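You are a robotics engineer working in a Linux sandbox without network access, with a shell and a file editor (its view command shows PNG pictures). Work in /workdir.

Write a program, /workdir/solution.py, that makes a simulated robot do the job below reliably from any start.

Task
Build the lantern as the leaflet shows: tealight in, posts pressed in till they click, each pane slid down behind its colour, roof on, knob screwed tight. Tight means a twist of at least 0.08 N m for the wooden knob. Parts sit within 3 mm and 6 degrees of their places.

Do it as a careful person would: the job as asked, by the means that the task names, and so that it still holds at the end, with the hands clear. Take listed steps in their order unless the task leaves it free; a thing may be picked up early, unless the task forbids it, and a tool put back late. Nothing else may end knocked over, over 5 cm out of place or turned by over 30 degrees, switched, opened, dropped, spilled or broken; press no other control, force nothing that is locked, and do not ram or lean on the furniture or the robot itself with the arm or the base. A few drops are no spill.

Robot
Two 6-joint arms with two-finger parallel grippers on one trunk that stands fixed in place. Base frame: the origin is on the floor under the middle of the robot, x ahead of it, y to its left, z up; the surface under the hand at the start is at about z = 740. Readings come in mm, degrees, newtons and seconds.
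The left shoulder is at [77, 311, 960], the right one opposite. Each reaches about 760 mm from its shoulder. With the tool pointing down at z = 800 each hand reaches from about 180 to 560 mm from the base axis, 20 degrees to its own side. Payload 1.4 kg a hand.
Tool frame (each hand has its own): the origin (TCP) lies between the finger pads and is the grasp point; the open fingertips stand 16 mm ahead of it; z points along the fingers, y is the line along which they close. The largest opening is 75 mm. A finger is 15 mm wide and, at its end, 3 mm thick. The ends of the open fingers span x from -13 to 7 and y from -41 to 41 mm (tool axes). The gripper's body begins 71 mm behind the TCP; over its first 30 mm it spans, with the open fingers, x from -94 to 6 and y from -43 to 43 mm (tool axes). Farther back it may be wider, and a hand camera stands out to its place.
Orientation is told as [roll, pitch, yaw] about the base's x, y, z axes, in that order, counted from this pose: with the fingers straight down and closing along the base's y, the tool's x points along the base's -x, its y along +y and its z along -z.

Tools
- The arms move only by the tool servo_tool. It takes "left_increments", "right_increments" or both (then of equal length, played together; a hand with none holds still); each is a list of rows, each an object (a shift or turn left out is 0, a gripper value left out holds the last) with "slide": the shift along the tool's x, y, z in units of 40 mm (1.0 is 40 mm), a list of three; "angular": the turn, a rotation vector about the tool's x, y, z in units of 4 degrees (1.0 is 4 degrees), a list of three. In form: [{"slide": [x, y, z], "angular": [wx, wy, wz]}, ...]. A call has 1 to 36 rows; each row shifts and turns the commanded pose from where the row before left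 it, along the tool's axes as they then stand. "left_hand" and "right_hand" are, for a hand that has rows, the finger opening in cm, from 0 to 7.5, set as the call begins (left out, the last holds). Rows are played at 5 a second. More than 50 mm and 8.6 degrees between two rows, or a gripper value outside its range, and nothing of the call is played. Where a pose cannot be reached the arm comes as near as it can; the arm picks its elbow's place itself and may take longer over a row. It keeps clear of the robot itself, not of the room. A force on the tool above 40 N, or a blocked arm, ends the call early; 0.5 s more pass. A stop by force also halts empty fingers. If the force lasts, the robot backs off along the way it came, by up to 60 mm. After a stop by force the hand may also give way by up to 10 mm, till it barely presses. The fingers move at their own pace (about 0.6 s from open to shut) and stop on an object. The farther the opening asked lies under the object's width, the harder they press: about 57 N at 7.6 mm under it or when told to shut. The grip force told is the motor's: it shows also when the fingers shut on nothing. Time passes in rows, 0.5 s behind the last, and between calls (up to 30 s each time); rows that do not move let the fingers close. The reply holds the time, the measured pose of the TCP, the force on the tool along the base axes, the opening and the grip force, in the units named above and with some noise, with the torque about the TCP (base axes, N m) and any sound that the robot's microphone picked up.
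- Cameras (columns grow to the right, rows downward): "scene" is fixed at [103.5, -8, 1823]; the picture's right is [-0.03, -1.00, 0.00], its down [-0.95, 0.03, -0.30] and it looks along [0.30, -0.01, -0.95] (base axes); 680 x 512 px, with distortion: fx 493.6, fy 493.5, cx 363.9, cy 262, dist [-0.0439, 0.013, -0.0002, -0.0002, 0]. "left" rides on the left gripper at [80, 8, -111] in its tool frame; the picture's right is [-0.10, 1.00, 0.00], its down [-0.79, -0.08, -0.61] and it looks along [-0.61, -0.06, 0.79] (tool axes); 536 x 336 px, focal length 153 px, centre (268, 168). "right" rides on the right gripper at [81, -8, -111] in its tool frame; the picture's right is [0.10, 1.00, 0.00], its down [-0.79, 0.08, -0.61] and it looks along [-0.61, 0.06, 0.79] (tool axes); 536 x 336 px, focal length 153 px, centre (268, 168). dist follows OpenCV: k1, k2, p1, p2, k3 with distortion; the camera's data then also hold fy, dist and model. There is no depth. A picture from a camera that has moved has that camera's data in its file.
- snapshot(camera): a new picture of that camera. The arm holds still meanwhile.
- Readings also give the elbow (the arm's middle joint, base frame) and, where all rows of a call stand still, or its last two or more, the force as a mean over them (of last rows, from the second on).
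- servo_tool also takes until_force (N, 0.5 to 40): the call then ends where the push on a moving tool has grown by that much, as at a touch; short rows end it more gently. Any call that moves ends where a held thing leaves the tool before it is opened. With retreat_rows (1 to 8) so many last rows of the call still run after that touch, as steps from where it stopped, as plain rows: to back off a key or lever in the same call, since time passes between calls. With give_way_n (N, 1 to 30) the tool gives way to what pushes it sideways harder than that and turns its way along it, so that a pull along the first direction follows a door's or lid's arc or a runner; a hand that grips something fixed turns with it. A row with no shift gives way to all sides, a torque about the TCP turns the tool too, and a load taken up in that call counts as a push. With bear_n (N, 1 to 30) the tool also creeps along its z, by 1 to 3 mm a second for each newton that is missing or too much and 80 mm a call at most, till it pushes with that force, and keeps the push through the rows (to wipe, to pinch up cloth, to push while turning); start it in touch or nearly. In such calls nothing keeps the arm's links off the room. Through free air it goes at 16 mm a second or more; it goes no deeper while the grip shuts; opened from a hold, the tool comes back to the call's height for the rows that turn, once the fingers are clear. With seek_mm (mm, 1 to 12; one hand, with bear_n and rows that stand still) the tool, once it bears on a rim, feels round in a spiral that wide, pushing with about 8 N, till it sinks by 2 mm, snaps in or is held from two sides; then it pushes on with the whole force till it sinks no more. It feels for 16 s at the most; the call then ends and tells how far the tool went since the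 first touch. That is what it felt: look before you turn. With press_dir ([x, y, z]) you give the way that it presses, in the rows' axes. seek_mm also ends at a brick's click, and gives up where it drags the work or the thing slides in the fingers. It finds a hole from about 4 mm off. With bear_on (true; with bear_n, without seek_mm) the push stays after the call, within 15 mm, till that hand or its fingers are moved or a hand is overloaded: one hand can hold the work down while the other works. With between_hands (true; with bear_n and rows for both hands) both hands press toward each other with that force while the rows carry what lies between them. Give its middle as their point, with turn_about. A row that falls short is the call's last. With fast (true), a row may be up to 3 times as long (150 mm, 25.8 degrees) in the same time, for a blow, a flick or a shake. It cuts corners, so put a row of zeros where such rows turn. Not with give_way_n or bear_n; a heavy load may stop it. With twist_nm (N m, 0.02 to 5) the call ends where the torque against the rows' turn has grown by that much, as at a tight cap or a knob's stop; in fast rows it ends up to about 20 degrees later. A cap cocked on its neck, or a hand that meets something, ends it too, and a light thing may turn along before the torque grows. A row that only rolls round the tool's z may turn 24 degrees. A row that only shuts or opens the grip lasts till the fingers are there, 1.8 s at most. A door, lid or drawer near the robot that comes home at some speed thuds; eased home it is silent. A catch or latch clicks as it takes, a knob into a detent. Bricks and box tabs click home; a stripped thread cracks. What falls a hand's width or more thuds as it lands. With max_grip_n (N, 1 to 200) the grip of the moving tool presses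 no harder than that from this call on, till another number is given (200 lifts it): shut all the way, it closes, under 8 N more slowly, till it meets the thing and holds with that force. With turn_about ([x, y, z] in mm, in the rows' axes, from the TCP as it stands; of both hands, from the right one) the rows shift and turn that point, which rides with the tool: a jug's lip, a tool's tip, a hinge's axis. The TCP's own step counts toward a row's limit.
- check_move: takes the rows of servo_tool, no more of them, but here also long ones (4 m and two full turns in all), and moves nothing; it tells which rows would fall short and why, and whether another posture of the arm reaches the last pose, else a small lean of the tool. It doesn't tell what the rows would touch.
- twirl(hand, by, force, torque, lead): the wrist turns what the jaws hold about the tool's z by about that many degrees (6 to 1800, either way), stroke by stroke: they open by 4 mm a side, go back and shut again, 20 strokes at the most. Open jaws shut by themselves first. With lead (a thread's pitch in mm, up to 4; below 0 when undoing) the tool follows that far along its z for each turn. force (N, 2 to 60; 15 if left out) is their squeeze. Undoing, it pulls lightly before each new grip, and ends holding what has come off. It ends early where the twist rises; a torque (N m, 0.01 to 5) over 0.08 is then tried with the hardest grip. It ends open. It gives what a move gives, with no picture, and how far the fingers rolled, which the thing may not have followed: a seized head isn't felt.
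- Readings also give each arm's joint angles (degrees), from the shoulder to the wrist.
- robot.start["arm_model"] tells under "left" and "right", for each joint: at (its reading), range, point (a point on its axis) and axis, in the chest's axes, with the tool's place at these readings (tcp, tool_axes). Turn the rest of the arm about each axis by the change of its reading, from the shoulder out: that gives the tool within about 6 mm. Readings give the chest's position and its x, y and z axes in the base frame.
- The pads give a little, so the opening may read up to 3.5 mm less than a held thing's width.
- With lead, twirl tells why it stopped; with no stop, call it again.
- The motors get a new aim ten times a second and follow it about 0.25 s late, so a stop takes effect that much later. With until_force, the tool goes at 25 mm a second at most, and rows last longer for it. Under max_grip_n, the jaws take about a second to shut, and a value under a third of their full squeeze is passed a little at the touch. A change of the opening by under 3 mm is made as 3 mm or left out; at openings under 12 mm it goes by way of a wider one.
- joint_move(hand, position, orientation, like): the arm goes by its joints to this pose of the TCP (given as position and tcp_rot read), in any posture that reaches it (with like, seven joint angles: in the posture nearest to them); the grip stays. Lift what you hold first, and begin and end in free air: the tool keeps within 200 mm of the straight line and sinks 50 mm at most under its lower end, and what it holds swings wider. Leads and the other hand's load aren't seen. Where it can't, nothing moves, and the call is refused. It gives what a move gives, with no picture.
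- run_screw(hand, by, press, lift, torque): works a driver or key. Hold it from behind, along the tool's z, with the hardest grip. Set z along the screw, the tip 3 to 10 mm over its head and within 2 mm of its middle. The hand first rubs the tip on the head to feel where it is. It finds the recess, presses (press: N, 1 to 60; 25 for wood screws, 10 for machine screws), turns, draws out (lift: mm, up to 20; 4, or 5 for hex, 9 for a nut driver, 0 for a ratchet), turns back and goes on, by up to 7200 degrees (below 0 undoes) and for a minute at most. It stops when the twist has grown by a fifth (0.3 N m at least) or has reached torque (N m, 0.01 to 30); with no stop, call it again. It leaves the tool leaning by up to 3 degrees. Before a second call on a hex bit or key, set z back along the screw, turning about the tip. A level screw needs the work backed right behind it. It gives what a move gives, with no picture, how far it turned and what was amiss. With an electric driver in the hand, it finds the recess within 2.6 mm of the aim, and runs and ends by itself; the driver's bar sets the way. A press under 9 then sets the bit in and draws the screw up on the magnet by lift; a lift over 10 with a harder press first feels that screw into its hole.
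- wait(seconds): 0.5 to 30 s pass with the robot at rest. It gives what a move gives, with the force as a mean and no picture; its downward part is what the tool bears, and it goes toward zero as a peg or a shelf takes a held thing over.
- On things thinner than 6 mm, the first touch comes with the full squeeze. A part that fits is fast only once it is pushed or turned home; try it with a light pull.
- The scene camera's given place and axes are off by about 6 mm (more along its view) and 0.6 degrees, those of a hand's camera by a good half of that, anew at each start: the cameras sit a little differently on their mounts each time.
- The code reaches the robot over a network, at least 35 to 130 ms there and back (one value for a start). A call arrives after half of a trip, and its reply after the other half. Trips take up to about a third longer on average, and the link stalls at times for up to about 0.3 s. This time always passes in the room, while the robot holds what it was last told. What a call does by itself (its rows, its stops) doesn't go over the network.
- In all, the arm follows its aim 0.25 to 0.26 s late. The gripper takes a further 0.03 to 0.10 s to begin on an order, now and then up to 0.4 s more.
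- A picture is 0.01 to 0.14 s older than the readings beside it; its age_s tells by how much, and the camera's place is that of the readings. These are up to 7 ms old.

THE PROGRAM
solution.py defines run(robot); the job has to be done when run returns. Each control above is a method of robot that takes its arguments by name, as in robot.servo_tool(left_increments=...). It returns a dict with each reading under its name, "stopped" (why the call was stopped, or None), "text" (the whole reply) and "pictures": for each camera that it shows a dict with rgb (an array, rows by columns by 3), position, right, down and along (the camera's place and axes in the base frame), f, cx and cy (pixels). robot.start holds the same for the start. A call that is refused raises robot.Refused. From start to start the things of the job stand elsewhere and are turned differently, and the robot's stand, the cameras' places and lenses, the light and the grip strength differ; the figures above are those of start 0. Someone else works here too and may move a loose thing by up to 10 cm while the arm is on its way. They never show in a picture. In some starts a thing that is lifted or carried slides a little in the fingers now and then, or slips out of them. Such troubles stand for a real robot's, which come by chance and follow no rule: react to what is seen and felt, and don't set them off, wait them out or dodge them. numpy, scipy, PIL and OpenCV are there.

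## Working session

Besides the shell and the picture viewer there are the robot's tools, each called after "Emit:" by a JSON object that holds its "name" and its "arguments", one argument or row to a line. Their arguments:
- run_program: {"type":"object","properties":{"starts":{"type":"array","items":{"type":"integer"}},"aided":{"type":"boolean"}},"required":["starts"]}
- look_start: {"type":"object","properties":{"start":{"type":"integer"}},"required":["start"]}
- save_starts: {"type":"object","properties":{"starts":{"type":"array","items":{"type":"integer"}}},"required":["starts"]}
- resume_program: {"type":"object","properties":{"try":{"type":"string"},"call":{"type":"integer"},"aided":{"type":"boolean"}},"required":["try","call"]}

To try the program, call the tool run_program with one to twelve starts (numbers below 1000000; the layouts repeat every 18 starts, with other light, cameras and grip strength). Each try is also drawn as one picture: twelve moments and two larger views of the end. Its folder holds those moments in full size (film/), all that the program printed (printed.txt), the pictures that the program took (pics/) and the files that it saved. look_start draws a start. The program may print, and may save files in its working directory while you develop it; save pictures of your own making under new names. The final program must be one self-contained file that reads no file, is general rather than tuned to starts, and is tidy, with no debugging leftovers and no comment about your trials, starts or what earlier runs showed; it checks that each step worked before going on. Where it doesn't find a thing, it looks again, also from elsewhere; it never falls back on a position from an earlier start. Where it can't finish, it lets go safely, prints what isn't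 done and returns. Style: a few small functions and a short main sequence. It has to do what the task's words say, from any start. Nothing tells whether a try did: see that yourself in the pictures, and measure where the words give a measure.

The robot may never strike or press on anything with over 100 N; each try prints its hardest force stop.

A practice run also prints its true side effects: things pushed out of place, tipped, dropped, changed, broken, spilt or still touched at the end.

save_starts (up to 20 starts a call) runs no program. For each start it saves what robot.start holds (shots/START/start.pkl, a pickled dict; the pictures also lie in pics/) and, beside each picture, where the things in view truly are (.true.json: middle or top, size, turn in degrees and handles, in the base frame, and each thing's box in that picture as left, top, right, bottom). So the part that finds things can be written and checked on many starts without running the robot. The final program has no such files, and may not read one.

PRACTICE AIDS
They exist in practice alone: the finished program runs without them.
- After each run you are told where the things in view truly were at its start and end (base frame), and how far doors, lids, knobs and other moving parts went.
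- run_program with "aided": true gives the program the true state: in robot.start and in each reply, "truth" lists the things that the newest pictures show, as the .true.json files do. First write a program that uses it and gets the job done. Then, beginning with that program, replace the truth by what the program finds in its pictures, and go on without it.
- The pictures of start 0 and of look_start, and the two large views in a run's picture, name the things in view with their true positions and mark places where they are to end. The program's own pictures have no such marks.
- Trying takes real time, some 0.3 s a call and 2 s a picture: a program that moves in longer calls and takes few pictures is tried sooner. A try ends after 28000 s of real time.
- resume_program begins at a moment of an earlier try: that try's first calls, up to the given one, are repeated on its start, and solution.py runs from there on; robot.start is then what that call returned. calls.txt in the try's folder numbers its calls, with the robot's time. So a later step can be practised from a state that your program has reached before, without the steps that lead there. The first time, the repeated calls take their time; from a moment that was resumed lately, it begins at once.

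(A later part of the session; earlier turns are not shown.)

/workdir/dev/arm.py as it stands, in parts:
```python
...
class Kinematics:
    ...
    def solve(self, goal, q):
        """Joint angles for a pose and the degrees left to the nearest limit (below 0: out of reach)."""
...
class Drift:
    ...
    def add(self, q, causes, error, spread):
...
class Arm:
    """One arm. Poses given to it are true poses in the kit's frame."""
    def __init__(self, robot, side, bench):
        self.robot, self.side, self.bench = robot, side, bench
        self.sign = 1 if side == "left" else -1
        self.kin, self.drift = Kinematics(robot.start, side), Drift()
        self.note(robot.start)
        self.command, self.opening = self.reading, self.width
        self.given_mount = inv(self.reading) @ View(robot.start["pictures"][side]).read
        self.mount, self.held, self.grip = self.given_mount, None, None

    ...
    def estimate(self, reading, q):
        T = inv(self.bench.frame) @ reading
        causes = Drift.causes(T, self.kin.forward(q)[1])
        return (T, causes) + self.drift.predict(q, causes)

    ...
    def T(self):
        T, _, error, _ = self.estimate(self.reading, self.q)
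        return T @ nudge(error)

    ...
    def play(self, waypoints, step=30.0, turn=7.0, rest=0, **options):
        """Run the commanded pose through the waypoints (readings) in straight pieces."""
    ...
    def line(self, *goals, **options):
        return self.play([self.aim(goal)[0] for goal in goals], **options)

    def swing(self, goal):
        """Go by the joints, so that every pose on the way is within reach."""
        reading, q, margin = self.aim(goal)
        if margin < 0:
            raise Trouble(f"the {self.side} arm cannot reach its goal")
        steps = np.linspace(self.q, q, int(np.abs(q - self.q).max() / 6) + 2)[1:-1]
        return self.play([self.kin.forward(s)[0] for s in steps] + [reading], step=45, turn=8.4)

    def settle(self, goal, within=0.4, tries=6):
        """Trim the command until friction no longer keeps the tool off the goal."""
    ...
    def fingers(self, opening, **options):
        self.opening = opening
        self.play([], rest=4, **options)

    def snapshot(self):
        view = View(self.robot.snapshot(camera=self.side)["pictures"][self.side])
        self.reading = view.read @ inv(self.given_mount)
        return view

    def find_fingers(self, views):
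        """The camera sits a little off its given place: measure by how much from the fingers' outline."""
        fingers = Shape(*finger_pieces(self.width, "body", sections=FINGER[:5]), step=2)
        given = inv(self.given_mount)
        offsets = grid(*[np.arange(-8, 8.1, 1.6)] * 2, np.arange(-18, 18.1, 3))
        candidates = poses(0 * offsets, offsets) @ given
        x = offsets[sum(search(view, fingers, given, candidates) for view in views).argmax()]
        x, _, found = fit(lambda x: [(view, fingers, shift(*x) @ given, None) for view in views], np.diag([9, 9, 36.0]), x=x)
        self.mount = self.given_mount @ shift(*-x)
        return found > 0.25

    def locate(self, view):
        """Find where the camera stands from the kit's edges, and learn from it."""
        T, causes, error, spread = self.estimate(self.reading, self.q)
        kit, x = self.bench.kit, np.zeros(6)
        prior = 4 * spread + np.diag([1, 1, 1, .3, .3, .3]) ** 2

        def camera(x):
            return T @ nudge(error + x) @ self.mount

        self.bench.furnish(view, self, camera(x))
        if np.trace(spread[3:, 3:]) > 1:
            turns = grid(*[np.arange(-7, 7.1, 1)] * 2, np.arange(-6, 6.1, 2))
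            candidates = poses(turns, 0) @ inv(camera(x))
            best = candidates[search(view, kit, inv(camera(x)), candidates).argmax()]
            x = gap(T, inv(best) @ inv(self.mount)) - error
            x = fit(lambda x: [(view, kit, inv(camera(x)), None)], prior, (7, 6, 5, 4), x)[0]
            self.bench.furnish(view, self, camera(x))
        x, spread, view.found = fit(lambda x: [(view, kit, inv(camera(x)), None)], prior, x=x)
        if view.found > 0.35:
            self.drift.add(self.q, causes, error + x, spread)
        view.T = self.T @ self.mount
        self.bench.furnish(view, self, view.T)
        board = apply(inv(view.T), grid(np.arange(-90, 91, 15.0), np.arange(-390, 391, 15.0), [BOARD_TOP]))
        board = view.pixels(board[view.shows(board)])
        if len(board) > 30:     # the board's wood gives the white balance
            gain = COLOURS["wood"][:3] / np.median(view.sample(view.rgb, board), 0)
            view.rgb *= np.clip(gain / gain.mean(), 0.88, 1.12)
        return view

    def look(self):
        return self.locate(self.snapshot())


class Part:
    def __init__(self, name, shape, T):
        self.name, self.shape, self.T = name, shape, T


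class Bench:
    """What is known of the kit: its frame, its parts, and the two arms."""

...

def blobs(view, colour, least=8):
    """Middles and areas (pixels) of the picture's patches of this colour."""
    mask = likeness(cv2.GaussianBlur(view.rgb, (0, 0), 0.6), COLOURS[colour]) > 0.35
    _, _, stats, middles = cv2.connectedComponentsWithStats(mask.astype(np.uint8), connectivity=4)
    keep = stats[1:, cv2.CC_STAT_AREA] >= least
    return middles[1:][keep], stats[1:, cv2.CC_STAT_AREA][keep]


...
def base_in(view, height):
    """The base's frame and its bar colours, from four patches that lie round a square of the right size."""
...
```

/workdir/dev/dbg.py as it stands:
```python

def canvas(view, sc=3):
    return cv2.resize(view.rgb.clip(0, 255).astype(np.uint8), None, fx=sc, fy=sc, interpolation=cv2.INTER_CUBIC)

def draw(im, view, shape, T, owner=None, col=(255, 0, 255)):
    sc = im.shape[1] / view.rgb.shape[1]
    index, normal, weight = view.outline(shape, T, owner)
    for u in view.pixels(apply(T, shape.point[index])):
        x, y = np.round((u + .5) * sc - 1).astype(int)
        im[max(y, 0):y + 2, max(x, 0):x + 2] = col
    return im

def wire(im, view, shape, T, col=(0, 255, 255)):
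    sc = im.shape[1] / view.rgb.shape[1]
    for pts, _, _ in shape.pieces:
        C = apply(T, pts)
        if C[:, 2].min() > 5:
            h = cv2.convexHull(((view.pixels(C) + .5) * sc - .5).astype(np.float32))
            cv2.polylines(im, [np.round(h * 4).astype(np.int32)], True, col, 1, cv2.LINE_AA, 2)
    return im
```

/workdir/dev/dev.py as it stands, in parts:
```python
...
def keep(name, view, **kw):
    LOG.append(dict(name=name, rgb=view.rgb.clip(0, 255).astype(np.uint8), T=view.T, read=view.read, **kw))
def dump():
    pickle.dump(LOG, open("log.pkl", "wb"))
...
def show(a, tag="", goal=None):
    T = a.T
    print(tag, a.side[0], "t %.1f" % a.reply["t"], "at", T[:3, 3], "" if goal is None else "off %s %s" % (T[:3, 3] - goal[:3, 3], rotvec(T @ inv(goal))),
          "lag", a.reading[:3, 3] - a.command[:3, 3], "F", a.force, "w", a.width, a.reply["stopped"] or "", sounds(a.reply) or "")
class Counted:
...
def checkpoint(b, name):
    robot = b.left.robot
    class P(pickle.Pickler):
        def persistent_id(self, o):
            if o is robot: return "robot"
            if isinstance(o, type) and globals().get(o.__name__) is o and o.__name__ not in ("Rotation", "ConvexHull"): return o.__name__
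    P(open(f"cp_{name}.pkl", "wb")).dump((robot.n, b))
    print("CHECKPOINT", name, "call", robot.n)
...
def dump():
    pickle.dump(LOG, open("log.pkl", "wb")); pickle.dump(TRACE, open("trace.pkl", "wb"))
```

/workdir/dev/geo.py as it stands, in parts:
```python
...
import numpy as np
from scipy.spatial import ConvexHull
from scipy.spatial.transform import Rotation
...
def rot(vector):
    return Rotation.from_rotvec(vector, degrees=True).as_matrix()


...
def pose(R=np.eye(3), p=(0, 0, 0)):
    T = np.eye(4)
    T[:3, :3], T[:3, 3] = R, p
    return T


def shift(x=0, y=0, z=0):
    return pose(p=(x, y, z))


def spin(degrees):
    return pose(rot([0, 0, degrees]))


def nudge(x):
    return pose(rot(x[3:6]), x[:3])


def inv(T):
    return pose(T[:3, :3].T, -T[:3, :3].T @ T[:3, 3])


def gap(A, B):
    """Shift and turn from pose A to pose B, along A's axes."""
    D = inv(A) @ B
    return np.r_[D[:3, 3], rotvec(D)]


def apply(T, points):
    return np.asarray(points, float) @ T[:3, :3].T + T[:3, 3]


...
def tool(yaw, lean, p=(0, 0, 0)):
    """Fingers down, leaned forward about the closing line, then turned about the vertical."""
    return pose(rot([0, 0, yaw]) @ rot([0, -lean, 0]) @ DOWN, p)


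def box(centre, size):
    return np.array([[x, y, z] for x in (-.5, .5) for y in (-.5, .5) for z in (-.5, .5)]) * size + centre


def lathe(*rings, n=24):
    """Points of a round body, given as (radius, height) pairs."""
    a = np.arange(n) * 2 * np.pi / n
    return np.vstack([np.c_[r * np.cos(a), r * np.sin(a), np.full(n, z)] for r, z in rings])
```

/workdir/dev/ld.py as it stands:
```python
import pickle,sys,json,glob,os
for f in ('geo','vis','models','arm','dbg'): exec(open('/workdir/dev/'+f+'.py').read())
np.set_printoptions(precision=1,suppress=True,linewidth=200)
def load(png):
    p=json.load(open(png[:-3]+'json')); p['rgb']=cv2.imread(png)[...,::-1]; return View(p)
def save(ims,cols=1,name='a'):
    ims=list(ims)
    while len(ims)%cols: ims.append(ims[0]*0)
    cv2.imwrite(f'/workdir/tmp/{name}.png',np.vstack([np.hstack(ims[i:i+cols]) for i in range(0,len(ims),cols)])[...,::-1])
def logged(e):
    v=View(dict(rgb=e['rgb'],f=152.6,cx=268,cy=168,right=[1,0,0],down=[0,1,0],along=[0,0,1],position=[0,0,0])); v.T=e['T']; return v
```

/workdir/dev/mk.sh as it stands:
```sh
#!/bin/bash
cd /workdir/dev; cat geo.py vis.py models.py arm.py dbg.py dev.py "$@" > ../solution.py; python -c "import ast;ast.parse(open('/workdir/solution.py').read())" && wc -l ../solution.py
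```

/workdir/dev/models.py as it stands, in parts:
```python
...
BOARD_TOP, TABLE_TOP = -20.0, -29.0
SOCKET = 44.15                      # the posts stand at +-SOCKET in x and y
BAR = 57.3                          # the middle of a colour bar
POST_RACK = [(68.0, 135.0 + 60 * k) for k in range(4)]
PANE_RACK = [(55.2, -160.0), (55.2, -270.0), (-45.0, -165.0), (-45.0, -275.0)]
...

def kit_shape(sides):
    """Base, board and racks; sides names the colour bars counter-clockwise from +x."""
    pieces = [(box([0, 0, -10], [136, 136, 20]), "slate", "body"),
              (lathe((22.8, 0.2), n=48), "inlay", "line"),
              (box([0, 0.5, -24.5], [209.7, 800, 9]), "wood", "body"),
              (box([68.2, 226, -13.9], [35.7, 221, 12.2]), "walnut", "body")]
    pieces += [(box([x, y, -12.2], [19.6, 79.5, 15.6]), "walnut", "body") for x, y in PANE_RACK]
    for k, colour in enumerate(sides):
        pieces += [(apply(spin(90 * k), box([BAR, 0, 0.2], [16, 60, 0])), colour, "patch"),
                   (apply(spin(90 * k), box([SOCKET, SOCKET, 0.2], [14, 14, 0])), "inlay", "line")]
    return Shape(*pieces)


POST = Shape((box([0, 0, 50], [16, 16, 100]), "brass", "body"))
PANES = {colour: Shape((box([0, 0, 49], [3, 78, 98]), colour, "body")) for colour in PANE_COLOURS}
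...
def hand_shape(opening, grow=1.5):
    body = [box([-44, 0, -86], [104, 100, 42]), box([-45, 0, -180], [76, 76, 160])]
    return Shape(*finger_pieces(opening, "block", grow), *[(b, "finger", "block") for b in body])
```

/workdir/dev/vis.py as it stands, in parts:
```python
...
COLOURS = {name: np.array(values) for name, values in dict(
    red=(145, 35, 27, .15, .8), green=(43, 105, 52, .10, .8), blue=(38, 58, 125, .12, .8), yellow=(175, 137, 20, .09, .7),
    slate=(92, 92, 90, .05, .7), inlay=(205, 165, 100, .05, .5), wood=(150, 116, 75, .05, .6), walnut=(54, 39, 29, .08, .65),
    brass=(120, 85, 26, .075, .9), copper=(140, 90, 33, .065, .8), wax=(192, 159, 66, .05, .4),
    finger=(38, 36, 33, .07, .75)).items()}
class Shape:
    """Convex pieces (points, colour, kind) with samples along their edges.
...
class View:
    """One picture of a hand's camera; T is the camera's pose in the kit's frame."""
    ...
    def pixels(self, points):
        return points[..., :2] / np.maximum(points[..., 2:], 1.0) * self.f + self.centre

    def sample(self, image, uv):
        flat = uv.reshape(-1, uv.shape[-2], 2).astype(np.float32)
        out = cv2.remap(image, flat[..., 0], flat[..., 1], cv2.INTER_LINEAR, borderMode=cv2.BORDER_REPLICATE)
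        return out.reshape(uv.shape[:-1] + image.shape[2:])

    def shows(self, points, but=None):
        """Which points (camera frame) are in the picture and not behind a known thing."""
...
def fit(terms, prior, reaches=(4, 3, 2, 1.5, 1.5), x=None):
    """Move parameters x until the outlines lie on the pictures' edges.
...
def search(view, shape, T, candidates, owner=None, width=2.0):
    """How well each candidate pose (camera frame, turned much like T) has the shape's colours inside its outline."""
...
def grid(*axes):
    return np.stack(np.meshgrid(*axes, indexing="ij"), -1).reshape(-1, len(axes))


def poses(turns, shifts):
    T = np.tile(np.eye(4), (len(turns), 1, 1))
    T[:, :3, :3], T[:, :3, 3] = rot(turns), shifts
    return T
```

Emit:
{"name": "resume_program", "arguments": {
  "try": "007_start2",
  "call": 101
}}

```text
start 2: the program ran to its end; ended at 220 s after 132 calls; force stops 0; side effects: none; picture: runs/008_start2/film.png
truly, at the start (base frame, mm): beeswax tealight middle [510.0, -380.0, 756.0], turned -113.0 degrees; red glass pane middle [442.0, -265.0, 798.0], turned -90.0 degrees; blue glass pane middle [542.0, -150.0, 798.0], turned -90.0 degrees; yellow glass pane middle [442.0, -155.0, 798.0], turned -90.0 degrees; green glass pane middle [542.0, -260.0, 798.0], turned -90.0 degrees; lantern roof middle [434.0, 234.0, 777.0], turned -61.0 degrees; grooved lantern post middle [553.0, 325.0, 807.0], turned -90.0 degrees; grooved lantern post middle [553.0, 265.0, 807.0], turned -90.0 degrees; grooved lantern post middle [553.0, 205.0, 807.0], turned -90.0 degrees; grooved lantern post middle [553.0, 145.0, 807.0], turned -90.0 degrees; wooden knob middle [505.0, 380.0, 766.0], turned -90.0 degrees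; purple moon cloth middle [418.0, 605.0, 763.0], its own corners [[350.0, 643.0, 740.0], [337.0, 532.0, 741.0], [557.0, 514.0, 740.0], [476.0, 714.0, 740.0]], 38% lying open; slate lantern base middle [485.0, 10.0, 759.0], turned -90.0 degrees; lantern board middle [485.0, 10.0, 752.0], turned -90.0 degrees
truly, at the end (base frame, mm): beeswax tealight middle [510.0, -380.0, 756.0], turned -113.0 degrees; red glass pane middle [443.0, -265.0, 798.0], turned -90.0 degrees; blue glass pane middle [543.0, -150.0, 798.0], turned -90.0 degrees; yellow glass pane middle [443.0, -155.0, 798.0], turned -90.0 degrees; green glass pane middle [543.0, -260.0, 798.0], turned -90.0 degrees; lantern roof middle [435.0, 234.0, 777.0], turned -61.0 degrees; grooved lantern post middle [441.0, 57.0, 814.0], turned -91.0 degrees; grooved lantern post middle [439.0, -31.0, 814.0], turned -91.0 degrees; grooved lantern post middle [529.0, 55.0, 814.0], turned -91.0 degrees; grooved lantern post middle [527.0, -33.0, 814.0], turned -92.0 degrees; wooden knob middle [506.0, 380.0, 766.0], turned -90.0 degrees; slate lantern base middle [484.0, 12.0, 759.0], turned -91.0 degrees; lantern board middle [485.0, 10.0, 752.0], turned -90.0 degrees; lantern leaflet middle [724.0, 57.0, 873.0], turned -92.0 degrees; purple moon cloth middle [418.0, 605.0, 763.0], its own corners [[350.0, 643.0, 740.0], [337.0, 532.0, 741.0], [557.0, 514.0, 740.0], [476.0, 714.0, 740.0]], 38% lying open
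] [ 1.2 -0.2  0.6] lag [-0.4 -0.7  3.1] F [-8.1  6.9  6.2] w 15.4  
twist [-0. -1. -0.] l t 148.9 at [41.9 45.1 84.4] off [ 0.1  1.5 -1.9] [ 0.6 -2.   0.1] lag [0.1 1.5 3.1] F [ 0.3 -1.4  6.9] w 15.4  
twist [-0. -0. -1.] l t 149.8 at [43.2 45.4 84.8] off [ 1.4  1.7 -1.5] [ 0.1 -0.9  0.3] lag [1.4 1.7 3.5] F [-7.8  6.5  2.9] w 15.3  
at l t 163.1 at [ 65.5 255.2  79.8] off [-0.5  0.2 -0.2] [-0.2  0.   0.1] lag [-0.5  0.2 -0.2] F [-5.2  0.7 -1.2] w 40.4  
shut l t 164.7 at [ 66.  255.2  80.1] off [0.  0.2 0.1] [-0.2 -0.1  0.1] lag [0.  0.2 0.1] F [-0.9 -0.3  1.9] w 15.4  
over l t 174.2 at [-47.5 -43.3 100.5] off [-1.3  0.7 -1.5] [-0.1  0.2 -0.4] lag [-1.3  2.3 -2.7] F [ 3.4 -6.  -1.7] w 15.3  
in l t 176.0 at [-46.5 -44.7  88.7] off [-0.4 -0.7  1.8] [-0.1 -0.1  0. ] lag [-0.4 -0.7  1.8] F [-4.6  4.5  3.5] w 15.3  
down l t 177.0 at [-46.4 -44.3  88.2] off [-0.2 -0.3  1.3] [ 0.1 -0.2  0.1] lag [-0.3 -0.3  3.8] F [-2.5  2.8  7. ] w 15.3  
down l t 177.9 at [-46.9 -44.4  88. ] off [-0.7 -0.3  1.1] [ 0.2 -0.6  0.1] lag [-0.8 -0.3  6.1] F [-4.   0.9 10.3] w 15.3  
down l t 178.9 at [-45.4 -44.2  87.3] off [ 0.8 -0.2  0.3] [ 0.4 -1.  -0.1] lag [ 0.7 -0.2  7.8] F [-4.9 -0.6 13. ] w 15.4  
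down l t 179.9 at [-43.2 -43.8  86.4] off [ 3.   0.2 -0.5] [ 0.3 -1.7  0. ] lag [2.9 0.2 9.4] F [-4.6  0.3 13.4] w 15.4  
down l t 180.8 at [-42.  -43.9  85.6] off [ 4.2  0.1 -1.4] [ 0.2 -2.1  0.3] lag [ 4.1  0.1 11. ] F [-9.6  3.3 13.6] w 15.4  ['heard: snap']
at l t 196.7 at [ 66.7 314.7  79.8] off [ 0.7 -0.3 -0.2] [ 0.1 -0.2 -0. ] lag [ 0.3 -0.4 -1.2] F [-2.1  0.4  0. ] w 40.4  
shut l t 198.3 at [ 66.5 315.6  79.7] off [ 0.5  0.6 -0.3] [-0.  -0.2  0. ] lag [ 0.1  0.5 -1.3] F [-0.8  0.3 -0.5] w 15.3  
over l t 207.3 at [-43.9  43.5 102.3] off [ 1.2 -1.5  0.4] [-0.2 -0.1 -0.2] lag [-1.3  0.7 -4. ] F [ 0.4  0.7 -3.3] w 15.3  
in l t 209.3 at [-45.   44.3  88.1] off [ 0.1 -0.7  1.2] [-0.1 -0.3 -0.2] lag [ 0.1 -0.7  1.2] F [-2.3  0.7  7.3] w 15.3  
down l t 210.3 at [-44.7  44.5  87.3] off [ 0.4 -0.5  0.3] [ 0.  -0.4 -0.2] lag [ 0.4 -0.5  2.9] F [-4.4  1.4 10.2] w 15.3  
down l t 211.2 at [-43.8  44.7  86.8] off [ 1.3 -0.4 -0.1] [-0.1 -1.  -0.2] lag [ 1.3 -0.3  5. ] F [-3.2  0.7 11.9] w 15.3  
down l t 212.4 at [-42.8  44.3  86.7] off [ 2.3 -0.8 -0.2] [-0.1 -1.3 -0.1] lag [ 2.3 -0.7  7.4] F [-3.5  1.5 12.6] w 15.3  
down l t 213.4 at [-40.4  44.2  85.3] off [ 4.7 -0.8 -1.6] [-0.1 -2.   0.1] lag [ 4.7 -0.8  8.5] F [-6.1  2.2 12.9] w 15.3  ['heard: snap']
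CHECKPOINT posts call 233
```

```bash
cd /workdir; head -40 runs/008_start2/printed.txt; tail -2 runs/008_start2/calls.txt; cd dev; python - <<'E'
exec(open('ld.py').read())
tr=pickle.load(open('/workdir/runs/008_start2/trace.pkl','rb'))
X=[];Y=[]
for e in tr:
    J=e['J']; R=e['reading'][:3,:3]
    dq=np.linalg.solve(J,gap(e['reading'],e['command']))
    W=np.r_[R.T@np.array(e['F']), R.T@np.array(e['M'])]
    Jr=np.vstack([J[:3]/1000*180/np.pi, J[3:]])
    X.append(np.radians(dq)); Y.append(-Jr.T@W)
X=np.array(X);Y=np.array(Y)
np.set_printoptions(precision=3)
for j in range(6):
    A=np.c_[X[:,j],np.ones(len(X))]; c=np.linalg.lstsq(A,Y[:,j],rcond=None)[0]
    print(j,c,np.std(Y[:,j]-A@c),np.std(Y[:,j]),np.degrees(np.percentile(X[:,j],[2,10,50,90,98])), np.corrcoef(X[:,j],Y[:,j])[0,1])
E
```

```text
in l t 90.8 at [ 41.  -44.1  86.4] off [-1. -0.  1.] [-0.1  0.2 -0.2] lag [-1. -0.  1.] F [ 0.8 -0.8  1.6] w 15.3  
down l t 91.8 at [ 41.7 -43.2  85.3] off [-0.3  0.8 -0.1] [ 0.1 -0.2 -0.2] lag [-0.3  0.8  2.4] F [ 0.5 -1.6  5.1] w 15.3  
down l t 92.7 at [ 41.5 -43.   84.7] off [-0.4  1.  -0.8] [ 0.3 -0.3  0. ] lag [-0.5  1.   4.3] F [-7.7  6.   6.4] w 15.3  
down l t 93.8 at [ 41.1 -43.2  84.4] off [-0.8  0.8 -1.1] [ 0.5 -0.6  0.1] lag [-0.9  0.8  6.5] F [-2.4  0.2  9.4] w 15.3  
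down l t 94.7 at [ 42.3 -43.3  83.8] off [ 0.3  0.7 -1.7] [ 0.6 -0.9  0.1] lag [0.2 0.6 8.4] F [-4.9  1.9 12. ] w 15.3  
down l t 95.7 at [ 43.4 -43.6  83.2] off [ 1.4  0.4 -2.3] [ 0.6 -1.2  0.1] lag [ 1.3  0.3 10.3] F [-7.8  4.5 11.5] w 15.3  
down l t 96.7 at [ 44.8 -43.8  82.6] off [ 2.8  0.2 -2.8] [ 0.5 -2.   0.3] lag [ 2.7  0.1 12.3] F [-4.   1.1 13.4] w 15.3  
down l t 97.6 at [ 45.9 -43.6  81.7] off [ 4.   0.4 -3.7] [ 0.5 -2.5  0.4] lag [ 3.8  0.2 13.9] F [-5.2  1.1 13.9] w 15.3  ['heard: snap']
at l t 113.0 at [ 65.6 194.6  79.5] off [-0.4 -0.4 -0.5] [-0.1  0.  -0.1] lag [-0.5  0.5 -2.5] F [-0.1 -0.3 -1.5] w 40.4  
shut l t 114.5 at [ 65.6 194.2  79.5] off [-0.4 -0.8 -0.5] [-0.1  0.  -0.1] lag [-0.5  0.1 -2.5] F [-0.4 -0.1 -0.4] w 15.4  
over l t 121.7 at [ 41.9  43.8 100.6] off [ 0.1  0.2 -0.7] [-0.2 -0.1 -0. ] lag [-1.3  0.7 -4. ] F [ 0.1  1.  -3.7] w 15.4  
in l t 123.7 at [41.5 44.6 88.4] off [-0.3  1.   2.1] [-0.1  0.1 -0. ] lag [-0.3  1.   2.1] F [ 1.  -0.2  2. ] w 15.3  
down l t 124.7 at [41.8 44.8 86.7] off [0.  1.1 0.4] [-0.2 -0.1  0. ] lag [0.  1.1 2.9] F [-1.4  0.   5.3] w 15.3  
down l t 125.6 at [41.7 44.5 86.1] off [-0.1  0.8 -0.2] [-0.2 -0.1 -0.1] lag [-0.1  0.8  4.8] F [-4.9  1.6  8.5] w 15.3  
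down l t 126.6 at [42.6 44.4 85.5] off [ 0.8  0.7 -0.8] [ 0.1 -0.7  0.1] lag [0.8 0.7 6.7] F [-4.2  1.1 11.4] w 15.3  
down l t 127.5 at [43.9 44.2 85.1] off [ 2.1  0.5 -1.2] [ 0.1 -1.2  0.1] lag [2.1 0.5 8.8] F [-5.1  1.4 11.3] w 15.3  
down l t 128.5 at [44.8 44.2 84.4] off [ 3.   0.5 -1.9] [ 0.1 -1.7  0.3] lag [ 3.   0.5 10.6] F [-5.4  0.4 12.9] w 15.3  
down l t 129.5 at [46.6 44.3 83.3] off [ 4.8  0.6 -3. ] [ 0.2 -2.2  0.5] lag [ 4.8  0.6 12. ] F [-11.5   5.1  13.7] w 15.3  ['heard: snap']
pull (8, 0, 0) l t 130.6 at [53.1 44.6 83.1] off [11.4  1.  -3.1] [ 0.6 -1.8  0.5] lag [ 3.3  0.9 11.9] F [-12.8   2.7  15. ] w 15.3  
pull (-8, 0, 0) l t 132.4 at [47.3 42.6 84.3] off [ 5.6 -1.1 -2. ] [ 0.1 -4.1  0.4] lag [13.5 -1.1 13. ] F [ 0.9 -1.6  5.9] w 15.3  
pull (0, 8, 0) l t 133.8 at [50.  46.8 84.2] off [ 8.2  3.1 -2.1] [-0.5 -3.2 -0.4] lag [ 8.2 -4.9 12.8] F [-5.7 -1.5  7.3] w 15.3  
pull (0, -8, 0) l t 135.5 at [48.9 40.4 83.4] off [ 7.2 -3.3 -2.9] [ 1.1 -2.6  0.3] lag [ 7.1  4.7 12.2] F [-8.4  8.5 12.4] w 15.4  
pull (0, 0, 15) l t 137.3 at [45.5 43.6 86.5] off [ 3.7 -0.1  0.3] [ 0.3 -1.3  0.1] lag [ 3.7 -0.1  0.3] F [ 1.7 -0.7 -5.4] w 15.3  
pull (0, 0, 20) l t 138.2 at [44.1 44.3 87.4] off [2.3 0.6 1.1] [ 0.1 -0.6  0.2] lag [ 2.3  0.6 -3.9] F [ 8.2 -5.6 -7. ] w 15.3  
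pull (8, 0, 10) l t 139.8 at [46.5 45.3 84. ] off [ 4.7  1.6 -2.3] [0.6 0.5 0.2] lag [-3.3  1.6  2.8] F [-13.    6.7  12. ] w 15.3  
pull (-8, 0, 10) l t 141.6 at [40.4 42.9 85.9] off [-1.4 -0.8 -0.4] [ 0.  -1.9 -0.1] lag [ 6.6 -0.7  4.6] F [ 9.6 -4.8 -0.2] w 15.3  
pull (0, 8, 10) l t 142.9 at [43.  47.1 85.3] off [ 1.3  3.5 -1. ] [-0.2 -1.2 -0.5] lag [ 1.3 -4.5  3.9] F [-4.3 -2.7  2.1] w 15.3  
pull (0, -8, 10) l t 144.7 at [42.4 41.4 84.9] off [ 0.6 -2.3 -1.4] [ 1.3 -0.2  0.2] lag [0.6 5.7 3.8] F [-8.7  9.   7.3] w 15.4  
twist [1. 0. 0.] l t 145.8 at [43.1 45.8 84.7] off [ 1.4  2.2 -1.6] [-0.3 -0.7 -0.9] lag [1.4 2.2 3.3] F [-1.3 -4.3  6.6] w 15.3  
twist [0. 1. 0.] l t 146.6 at [45.2 45.  85. ] off [ 3.4  1.3 -1.3] [ 0.5  0.9 -0.2] lag [3.4 1.3 3.8] F [-6.7  6.2  3.3] w 15.3  
twist [0. 0. 1.] l t 147.4 at [42.8 44.3 84.4] off [ 1.   0.6 -1.8] [ 0.6 -0.3 -0.6] lag [1.  0.6 3.2] F [-1.9  0.6  8.6] w 15.3  
twist [-1. -0. -0.] l t 148.1 at [41.4 43.  84.2] off [-0.3 -0.7 -2.1] [ 1.2 -0.2  0.6] lag [-0.4 -0.7  3.1] F [-8.1  6.9  6.2] w 15.4  
twist [-0. -1. -0.] l t 148.9 at [41.9 45.1 84.4] off [ 0.1  1.5 -1.9] [ 0.6 -2.   0.1] lag [0.1 1.5 3.1] F [ 0.3 -1.4  6.9] w 15.4  
twist [-0. -0. -1.] l t 149.8 at [43.2 45.4 84.8] off [ 1.4  1.7 -1.5] [ 0.1 -0.9  0.3] lag [1.4 1.7 3.5] F [-7.8  6.5  2.9] w 15.3  
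at l t 163.1 at [ 65.5 255.2  79.8] off [-0.5  0.2 -0.2] [-0.2  0.   0.1] lag [-0.5  0.2 -0.2] F [-5.2  0.7 -1.2] w 40.4  
shut l t 164.7 at [ 66.  255.2  80.1] off [0.  0.2 0.1] [-0.2 -0.1  0.1] lag [0.  0.2 0.1] F [-0.9 -0.3  1.9] w 15.4  
over l t 174.2 at [-47.5 -43.3 100.5] off [-1.3  0.7 -1.5] [-0.1  0.2 -0.4] lag [-1.3  2.3 -2.7] F [ 3.4 -6.  -1.7] w 15.3  
in l t 176.0 at [-46.5 -44.7  88.7] off [-0.4 -0.7  1.8] [-0.1 -0.1  0. ] lag [-0.4 -0.7  1.8] F [-4.6  4.5  3.5] w 15.3  
down l t 177.0 at [-46.4 -44.3  88.2] off [-0.2 -0.3  1.3] [ 0.1 -0.2  0.1] lag [-0.3 -0.3  3.8] F [-2.5  2.8  7. ] w 15.3  
down l t 177.9 at [-46.9 -44.4  88. ] off [-0.7 -0.3  1.1] [ 0.2 -0.6  0.1] lag [-0.8 -0.3  6.1] F [-4.   0.9 10.3] w 15.3  
232 217.9 s snapshot
233 220.0 s servo_tool
0 [109.908  -0.171] 0.569852147993384 0.6393059206405445 [-0.311 -0.245 -0.013  0.167  0.238] 0.4532947959655913
1 [254.852   0.517] 1.1521551664236316 2.2727658634066423 [-0.61  -0.349  0.065  0.81   1.061] 0.8619815401744008
2 [52.609  0.52 ] 1.3424814095099145 1.3849185348041086 [-0.748 -0.469 -0.114  0.384  0.847] 0.24565361782701192
3 [2.843 0.043] 0.6560579789407763 0.6577154533364551 [-1.499 -0.822  0.051  1.322  2.443] 0.07094889007575819
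4 [12.668  0.008] 0.2083764906650166 0.24467217150831203 [-1.696 -1.021 -0.188  0.356  0.646] 0.5241014043655942
5 [9.072 0.005] 0.09692640071453819 0.12611264586651302 [-0.621 -0.312  0.11   0.829  1.606] 0.6397656606006845
```

```bash
cd /workdir/dev; python - <<'E'
s=open('models.py').read()
a=s.index('def kit_shape'); b=s.index('POST = Shape')
s=s[:a]+'''def base_shape(sides):
    """The slate base; sides names its colour bars counter-clockwise from +x."""
    pieces = [(box([0, 0, -10], [136, 136, 20]), "slate", "body"), (lathe((22.8, 0.2), n=48), "inlay", "line")]
    for k, colour in enumerate(sides):
        pieces += [(apply(spin(90 * k), box([BAR, 0, 0.2], [16, 60, 0])), colour, "patch"),
                   (apply(spin(90 * k), box([SOCKET, SOCKET, 0.2], [14, 14, 0])), "inlay", "line")]
    return Shape(*pieces)


BOARD = Shape((box([0, 0.5, -24.5], [209.7, 800, 9]), "wood", "body"),
              (box([68.2, 226, -13.9], [35.7, 221, 12.2]), "walnut", "body"),
              *[(box([x, y, -12.2], [19.6, 79.5, 15.6]), "walnut", "body") for x, y in PANE_RACK])
'''+s[b:]
open('models.py','w').write(s)
s=open('arm.py').read()
a=s.index('    def locate(self, view):'); b=s.index('def blobs')
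s=s[:a]+'''    def locate(self, view):
        """Find where the camera and the lantern's base stand from the kit's edges, and learn from it."""
        T, causes, error, spread = self.estimate(self.reading, self.q)
        bench, x = self.bench, np.zeros(9)
        prior = block_diag(4 * spread + np.diag([1, 1, 1, .3, .3, .3]) ** 2, bench.base_spread)

        def camera(x):
            return T @ nudge(error + x[:6]) @ self.mount

        def terms(x):
            back = inv(camera(x))
            return [(view, BOARD, back, bench.board), (view, bench.base.shape, back @ bench.base.T @ planar(*x[6:]), bench.base)]

        bench.furnish(view, self, camera(x))
        if np.trace(spread[3:, 3:]) > 1:
            turns = poses(grid(*[np.arange(-7, 7.1, 1)] * 2, np.arange(-6, 6.1, 2)), 0)
            best = turns[sum(search(view, shape, P, turns @ P, owner) for _, shape, P, owner in terms(x)).argmax()]
            x[:6] = gap(T, camera(x) @ inv(best) @ inv(self.mount)) - error
            x = fit(terms, prior, (7, 6, 5, 4), x)[0]
            bench.furnish(view, self, camera(x))
        x, spread, view.found = fit(terms, prior, x=x)
        if view.found > 0.35:
            self.drift.add(self.q, causes, error + x[:6], spread[:6, :6])
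            bench.base.local = bench.base.T @ planar(*x[6:])
            bench.base_spread = spread[6:, 6:] + np.diag([0.3, 0.3, 0.2]) ** 2
        view.T = self.T @ self.mount
        bench.furnish(view, self, view.T)
        board = apply(inv(view.T), grid(np.arange(-90, 91, 15.0), np.arange(-390, 391, 15.0), [BOARD_TOP]))
        board = view.pixels(board[view.shows(board)])
        if len(board) > 30:     # the board's wood gives the white balance
            gain = COLOURS["wood"][:3] / np.median(view.sample(view.rgb, board), 0)
            view.rgb *= np.clip(gain / gain.mean(), 0.88, 1.12)
        return view

    def look(self):
        return self.locate(self.snapshot())


class Part:
    """A thing that rides with its carrier (the base or a hand), or stands by itself."""

    def __init__(self, name, shape, T):
        self.name, self.shape, self.carrier, self.local = name, shape, None, T

    @property
    def T(self):
        return self.carrier.T @ self.local if self.carrier else self.local

    def put(self, T, carrier=None):
        self.carrier, self.local = carrier, inv(carrier.T) @ T if carrier else T


class Bench:
    """What is known of the kit: its frame, its parts, and the two arms."""

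    def __init__(self, robot):
        self.frame, self.parts = np.eye(4), []
        self.board, self.base, self.base_spread = Part("board", BOARD, np.eye(4)), None, np.eye(3)
        self.left, self.right = Arm(robot, "left", self), Arm(robot, "right", self)

    def furnish(self, view, arm, camera):
        """Tell a picture what may hide things in it."""
        hands = {a: inv(a.mount) if a is arm else inv(camera) @ a.T for a in (self.left, self.right)}
        view.blockers = [(a, hand_shape(a.width), T) for a, T in hands.items()]
        for part in [self.board, self.base] + self.parts:
            view.blockers.append((part, part.shape, hands[part.carrier] @ part.local if part.carrier in hands else inv(camera) @ part.T))


'''+s[b:]
s=s.replace("self.mount, self.held, self.grip = self.given_mount, None, None","self.mount = self.given_mount")
open('arm.py','w').write(s)
s=open('geo.py').read()
s=s.replace("from scipy.spatial import","from scipy.linalg import block_diag\nfrom scipy.spatial import",1)
s=s.replace('''def nudge(x):''','''def planar(x, y, degrees):
    return pose(rot([0, 0, degrees]), (x, y, 0))


def nudge(x):''')
open('geo.py','w').write(s)
E
cat > ecom.py <<'E'

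def begin(robot):
    robot = Counted(robot)
    b = Bench(robot); L, R = b.left, b.right
    for a in (L, R):
        a.swing(tool(-30 * a.sign, 25, (400, 70 if a is L else -200, 950)))
    for a in (R, L):
        v = a.snapshot(); print(a.find_fingers([v, View(robot.start['pictures'][a.side])]), gap(a.given_mount, a.mount))
    b.frame, sides = base_in(v, 769)
    b.base = Part("base", base_shape(sides), np.eye(4))
    b.parts = [Part("post", POST, shift(x, y, -8)) for x, y in POST_RACK] + [Part("pane", PANES[c], shift(x + 1.8, y, -20)) for c, (x, y) in zip(("blue", "green", "yellow", "red"), PANE_RACK)]
    for a in (L, R):
        for y, l, p in ((-25, 10, (-100, 150, 220)), (-50, 35, (-40, 120, 170)), (-10, 35, (-60, 140, 170))):
            a.swing(tool(y * a.sign, l, np.multiply(p, [1, a.sign, 1])))
            v = a.look()
    R.swing(tool(30, 30, (-80, -230, 200)))
    return b

def pick_post(b, k, lean=50):
    L = b.left; part = b.parts[k]; x, y = POST_RACK[k]
    L.opening = 40
    g = tool(0, lean, (x - 2, y, 80))
    L.swing(shift(-30, 0, 60) @ g); L.line(g @ shift(z=-35)); L.look()
    L.line(g); L.settle(g, 0.8, 2); show(L, "at", g)
    L.fingers(0); show(L, "shut", g); L.look()
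    part.put(part.T, L)
    L.line(shift(z=25) @ g, step=8); L.line(shift(-30, 0, 60) @ g)
    return part

def posts(b):
    L = b.left
    for k, (sx, sy) in enumerate(((1, -1), (1, 1), (-1, -1), (-1, 1))):
        part = pick_post(b, k)
        home = shift(sx * SOCKET, sy * SOCKET, -1)
        G = lambda z: shift(z=z) @ b.base.T @ home @ inv(part.local)
        L.line(G(40)) if sx > 0 else L.line(shift(-60, 0, 100) @ G(15), G(40))
        L.look(); L.line(G(15)); L.look(); L.settle(G(15), 0.7, 3); show(L, "over", G(15))
        g = G(0)
        L.line(g, step=3); show(L, "in", g)
        for i in range(8):
            e = gap(L.T, g); d = L.T[:3, :3] @ e[:3]
            L.play([shift(0.7 * d[0], 0.7 * d[1], -2.5) @ L.command @ pose(rot(0.7 * e[3:]))], step=1.3); show(L, "down", g)
            if "snap" in L.reply["text"]: break
        L.line(g); L.fingers(36); L.line(g @ shift(z=-40)); part.put(b.base.T @ home, b.base)
        L.line(shift(z=30) @ g @ shift(z=-40))
        b.base_spread += np.eye(3)
        keep("free", L.look()); print("base", gap(np.eye(4), b.base.T))
    L.swing(tool(-20, 30, (-80, 200, 200)))
E
cat > e6.py <<'E'

def run(robot):
    b = begin(robot); L, R = b.left, b.right
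    checkpoint(b, "begun")
    posts(b)
    checkpoint(b, "posts")
    L.swing(tool(-45, 30, (-90, 110, 190)))
    part = b.parts[4]
    g = tool(90, 50, (57, -160, 68))
    R.opening = 30
    R.swing(shift(z=70) @ g); R.look(); R.line(shift(z=35) @ g); keep("pre", R.look()); R.line(g); R.settle(g, .8, 2); keep("at", R.look())
    R.fingers(0); show(R, "shut", g); keep("shut", R.look()); part.put(part.T, R)
    R.line(shift(z=25) @ g, step=8); R.line(shift(z=150) @ g); show(R, "up"); keep("up", R.look(), P=part.T); keep("up", L.look(), P=part.T)
    checkpoint(b, "pane")
    dump()
E
./mk.sh ecom.py e6.py
```

```text
706 ../solution.py
```

Emit:
{"name": "run_program", "arguments": {
  "starts": [2]
}}

```text
start 2: the program ran to its end; ended at 152 s after 151 calls; force stops 0; side effects: lantern pane blue is still touched; picture: runs/009_start2/film.png
truly, at the start (base frame, mm): beeswax tealight middle [510.0, -380.0, 756.0], turned -113.0 degrees; red glass pane middle [442.0, -265.0, 798.0], turned -90.0 degrees; blue glass pane middle [542.0, -150.0, 798.0], turned -90.0 degrees; yellow glass pane middle [442.0, -155.0, 798.0], turned -90.0 degrees; green glass pane middle [542.0, -260.0, 798.0], turned -90.0 degrees; lantern roof middle [434.0, 234.0, 777.0], turned -61.0 degrees; grooved lantern post middle [553.0, 325.0, 807.0], turned -90.0 degrees; grooved lantern post middle [553.0, 265.0, 807.0], turned -90.0 degrees; grooved lantern post middle [553.0, 205.0, 807.0], turned -90.0 degrees; grooved lantern post middle [553.0, 145.0, 807.0], turned -90.0 degrees; wooden knob middle [505.0, 380.0, 766.0], turned -90.0 degrees; purple moon cloth middle [418.0, 605.0, 763.0], its own corners [[350.0, 643.0, 740.0], [337.0, 532.0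, 741.0], [557.0, 514.0, 740.0], [476.0, 714.0, 740.0]], 38% lying open; slate lantern base middle [485.0, 10.0, 759.0], turned -90.0 degrees; lantern board middle [485.0, 10.0, 752.0], turned -90.0 degrees
truly, at the end (base frame, mm): beeswax tealight middle [510.0, -380.0, 756.0], turned -113.0 degrees; red glass pane middle [442.0, -265.0, 798.0], turned -90.0 degrees; blue glass pane middle [551.0, -149.0, 940.0], turned -90.0 degrees; yellow glass pane middle [443.0, -155.0, 798.0], turned -90.0 degrees; green glass pane middle [544.0, -260.0, 798.0], turned -90.0 degrees; lantern roof middle [434.0, 234.0, 777.0], turned -61.0 degrees; grooved lantern post middle [441.0, 53.0, 814.0], turned -90.0 degrees; grooved lantern post middle [441.0, -35.0, 814.0], turned -90.0 degrees; grooved lantern post middle [529.0, 54.0, 814.0], turned -90.0 degrees; grooved lantern post middle [529.0, -34.0, 814.0], turned -90.0 degrees; wooden knob middle [505.0, 380.0, 766.0], turned -90.0 degrees; slate lantern base middle [485.0, 10.0, 759.0], turned -90.0 degrees; lantern board middle [485.0, 10.0, 752.0], turned -90.0 degrees; lantern leaflet middle [724.0, 57.0, 873.0], turned -92.0 degrees
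F [-0.4 -2.5  6.8] w 15.4  
down l t 96.7 at [-46.3 -44.1  84.9] off [-0.2  0.4 -0.1] [ 0.1 -0.6  0.1] lag [0.4 0.7 4.9] F [-4.4  1.8  8.7] w 15.4  
down l t 97.7 at [-45.6 -44.5  84.5] off [ 0.5 -0.  -0.5] [ 0.4 -0.4 -0. ] lag [1.  0.6 7. ] F [-4.3  0.1 11.1] w 15.3  
down l t 98.6 at [-44.7 -44.1  84. ] off [ 1.3  0.4 -1. ] [ 0.4 -0.6  0.1] lag [2.1 0.9 9. ] F [-5.5  1.6 13.2] w 15.3  
down l t 99.8 at [-43.1 -44.3  83.4] off [ 2.9  0.2 -1.6] [ 0.1 -0.7  0.1] lag [ 4.6  1.  10.9] F [-5.9  4.  11.9] w 15.3  
down l t 101.0 at [-42.8 -44.3  82.9] off [ 3.2  0.2 -2.1] [-0.1 -1.   0.1] lag [ 7.   1.1 12.9] F [-4.5  1.2 14.9] w 15.3  
down l t 102.1 at [-43.2 -44.5  82.1] off [ 2.8 -0.  -2.9] [ 0.1 -0.9  0.4] lag [ 8.8  1.  14.6] F [-4.   0.8 15.4] w 15.3  ['heard: snap']
base [-0.2 -0.   0.   0.   0.   0.1]
at l t 112.6 at [ 66.8 315.1  79.8] off [ 0.8  0.1 -0.2] [-0.1  0.   0.2] lag [ 1.2 -0.6 -3.9] F [ 3.4 -0.6 -3. ] w 40.4  
shut l t 114.1 at [ 66.2 315.1  79.9] off [ 0.2  0.1 -0.1] [0.1 0.1 0.1] lag [ 0.6 -0.6 -3.8] F [1.6 0.  0.9] w 15.4  
over l t 122.4 at [-45.7  44.1 100.6] off [ 0.7 -0.1 -0.1] [ 0.2  0.1 -0. ] lag [-1.   1.7 -1.4] F [-3.2  2.7 -0.3] w 15.3  
in l t 124.2 at [-46.6  43.2  87.1] off [-0.2 -0.9  1.3] [-0.3 -0.2  0.1] lag [-0.2 -0.9  1.3] F [-1.1  0.5  7.1] w 15.3  
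down l t 125.2 at [-45.7  44.   86.9] off [ 0.7 -0.1  1.1] [-0.1 -0.1 -0. ] lag [ 0.5 -0.8  3.6] F [-2.7  1.1 10.2] w 15.3  
down l t 126.1 at [-45.   43.9  86.1] off [ 1.4 -0.2  0.3] [ 0.  -0.3  0. ] lag [ 1.7 -1.   5.3] F [-4.1  1.4 13.2] w 15.3  
down l t 127.3 at [-44.9  43.7  85.9] off [ 1.5 -0.4  0.1] [ 0.2 -0.7  0.2] lag [ 2.8 -1.3  7.6] F [-4.6  1.5 12.5] w 15.3  
down l t 128.5 at [-43.1  43.9  85.6] off [ 3.3 -0.2 -0.2] [ 0.  -1.1  0. ] lag [ 5.7 -1.4  9.8] F [-3.6  0.4 12. ] w 15.3  
down l t 129.6 at [-42.9  43.7  85.2] off [ 3.5 -0.4 -0.6] [-0.  -1.1  0.1] lag [ 8.2 -1.8 11.9] F [-4.2  0.3 11.9] w 15.3  
down l t 130.8 at [-42.8  43.1  84.8] off [ 3.6 -1.  -1. ] [ 0.2 -0.9  0.1] lag [10.8 -2.7 14. ] F [-5.3  3.4 12.9] w 15.3  
down l t 131.9 at [-44.   44.   83.9] off [ 2.4 -0.1 -1.9] [ 0.  -1.   0.1] lag [12.  -2.5 15.6] F [-5.5  0.7 16. ] w 15.3  ['heard: snap']
base [-0.3 -0.   0.   0.   0.   0.1]
CHECKPOINT posts call 136
shut r t 148.3 at [  58.3 -162.2   70.5] off [ 1.3 -2.2  2.5] [-0.8 -0.1 -0.1] lag [ 5.4 -4.7  6.7] F [ 1.4 -0.5 15.5] w 2.2  
up r t 151.4 at [  66.4 -161.1  217.8]  lag [ 9.3 -1.1  0. ] F [-8.9  0.7 -4.8] w 2.1  
CHECKPOINT pane call 151
```

```bash
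cd /workdir/dev; cat > lv.py <<'E'
import sys
exec(open('/workdir/dev/ld.py').read())
log=pickle.load(open(glob.glob('/workdir/runs/%s*/log.pkl'%sys.argv[1])[0],'rb'))
idx=[int(i) for i in sys.argv[4:]] or range(len(log))
ims=[]
for i in idx:
    e=log[i]; v=logged(e); im=canvas(v,float(sys.argv[2]))
    if 'P' in e: wire(im,v,e.get('shape') and eval(e['shape']) or PANES['red'],inv(v.T)@e['P'])
    cv2.putText(im,'%d %s'%(i,e['name']),(5,20),0,.7,(255,255,0),2); ims.append(im)
save(ims,int(sys.argv[3])); print([(i,e['name']) for i,e in enumerate(log)])
E
python lv.py 009 2 2 3 4 5 6 7 8
```

```text
[(0, 'free'), (1, 'free'), (2, 'free'), (3, 'free'), (4, 'pre'), (5, 'at'), (6, 'shut'), (7, 'up'), (8, 'up')]
```

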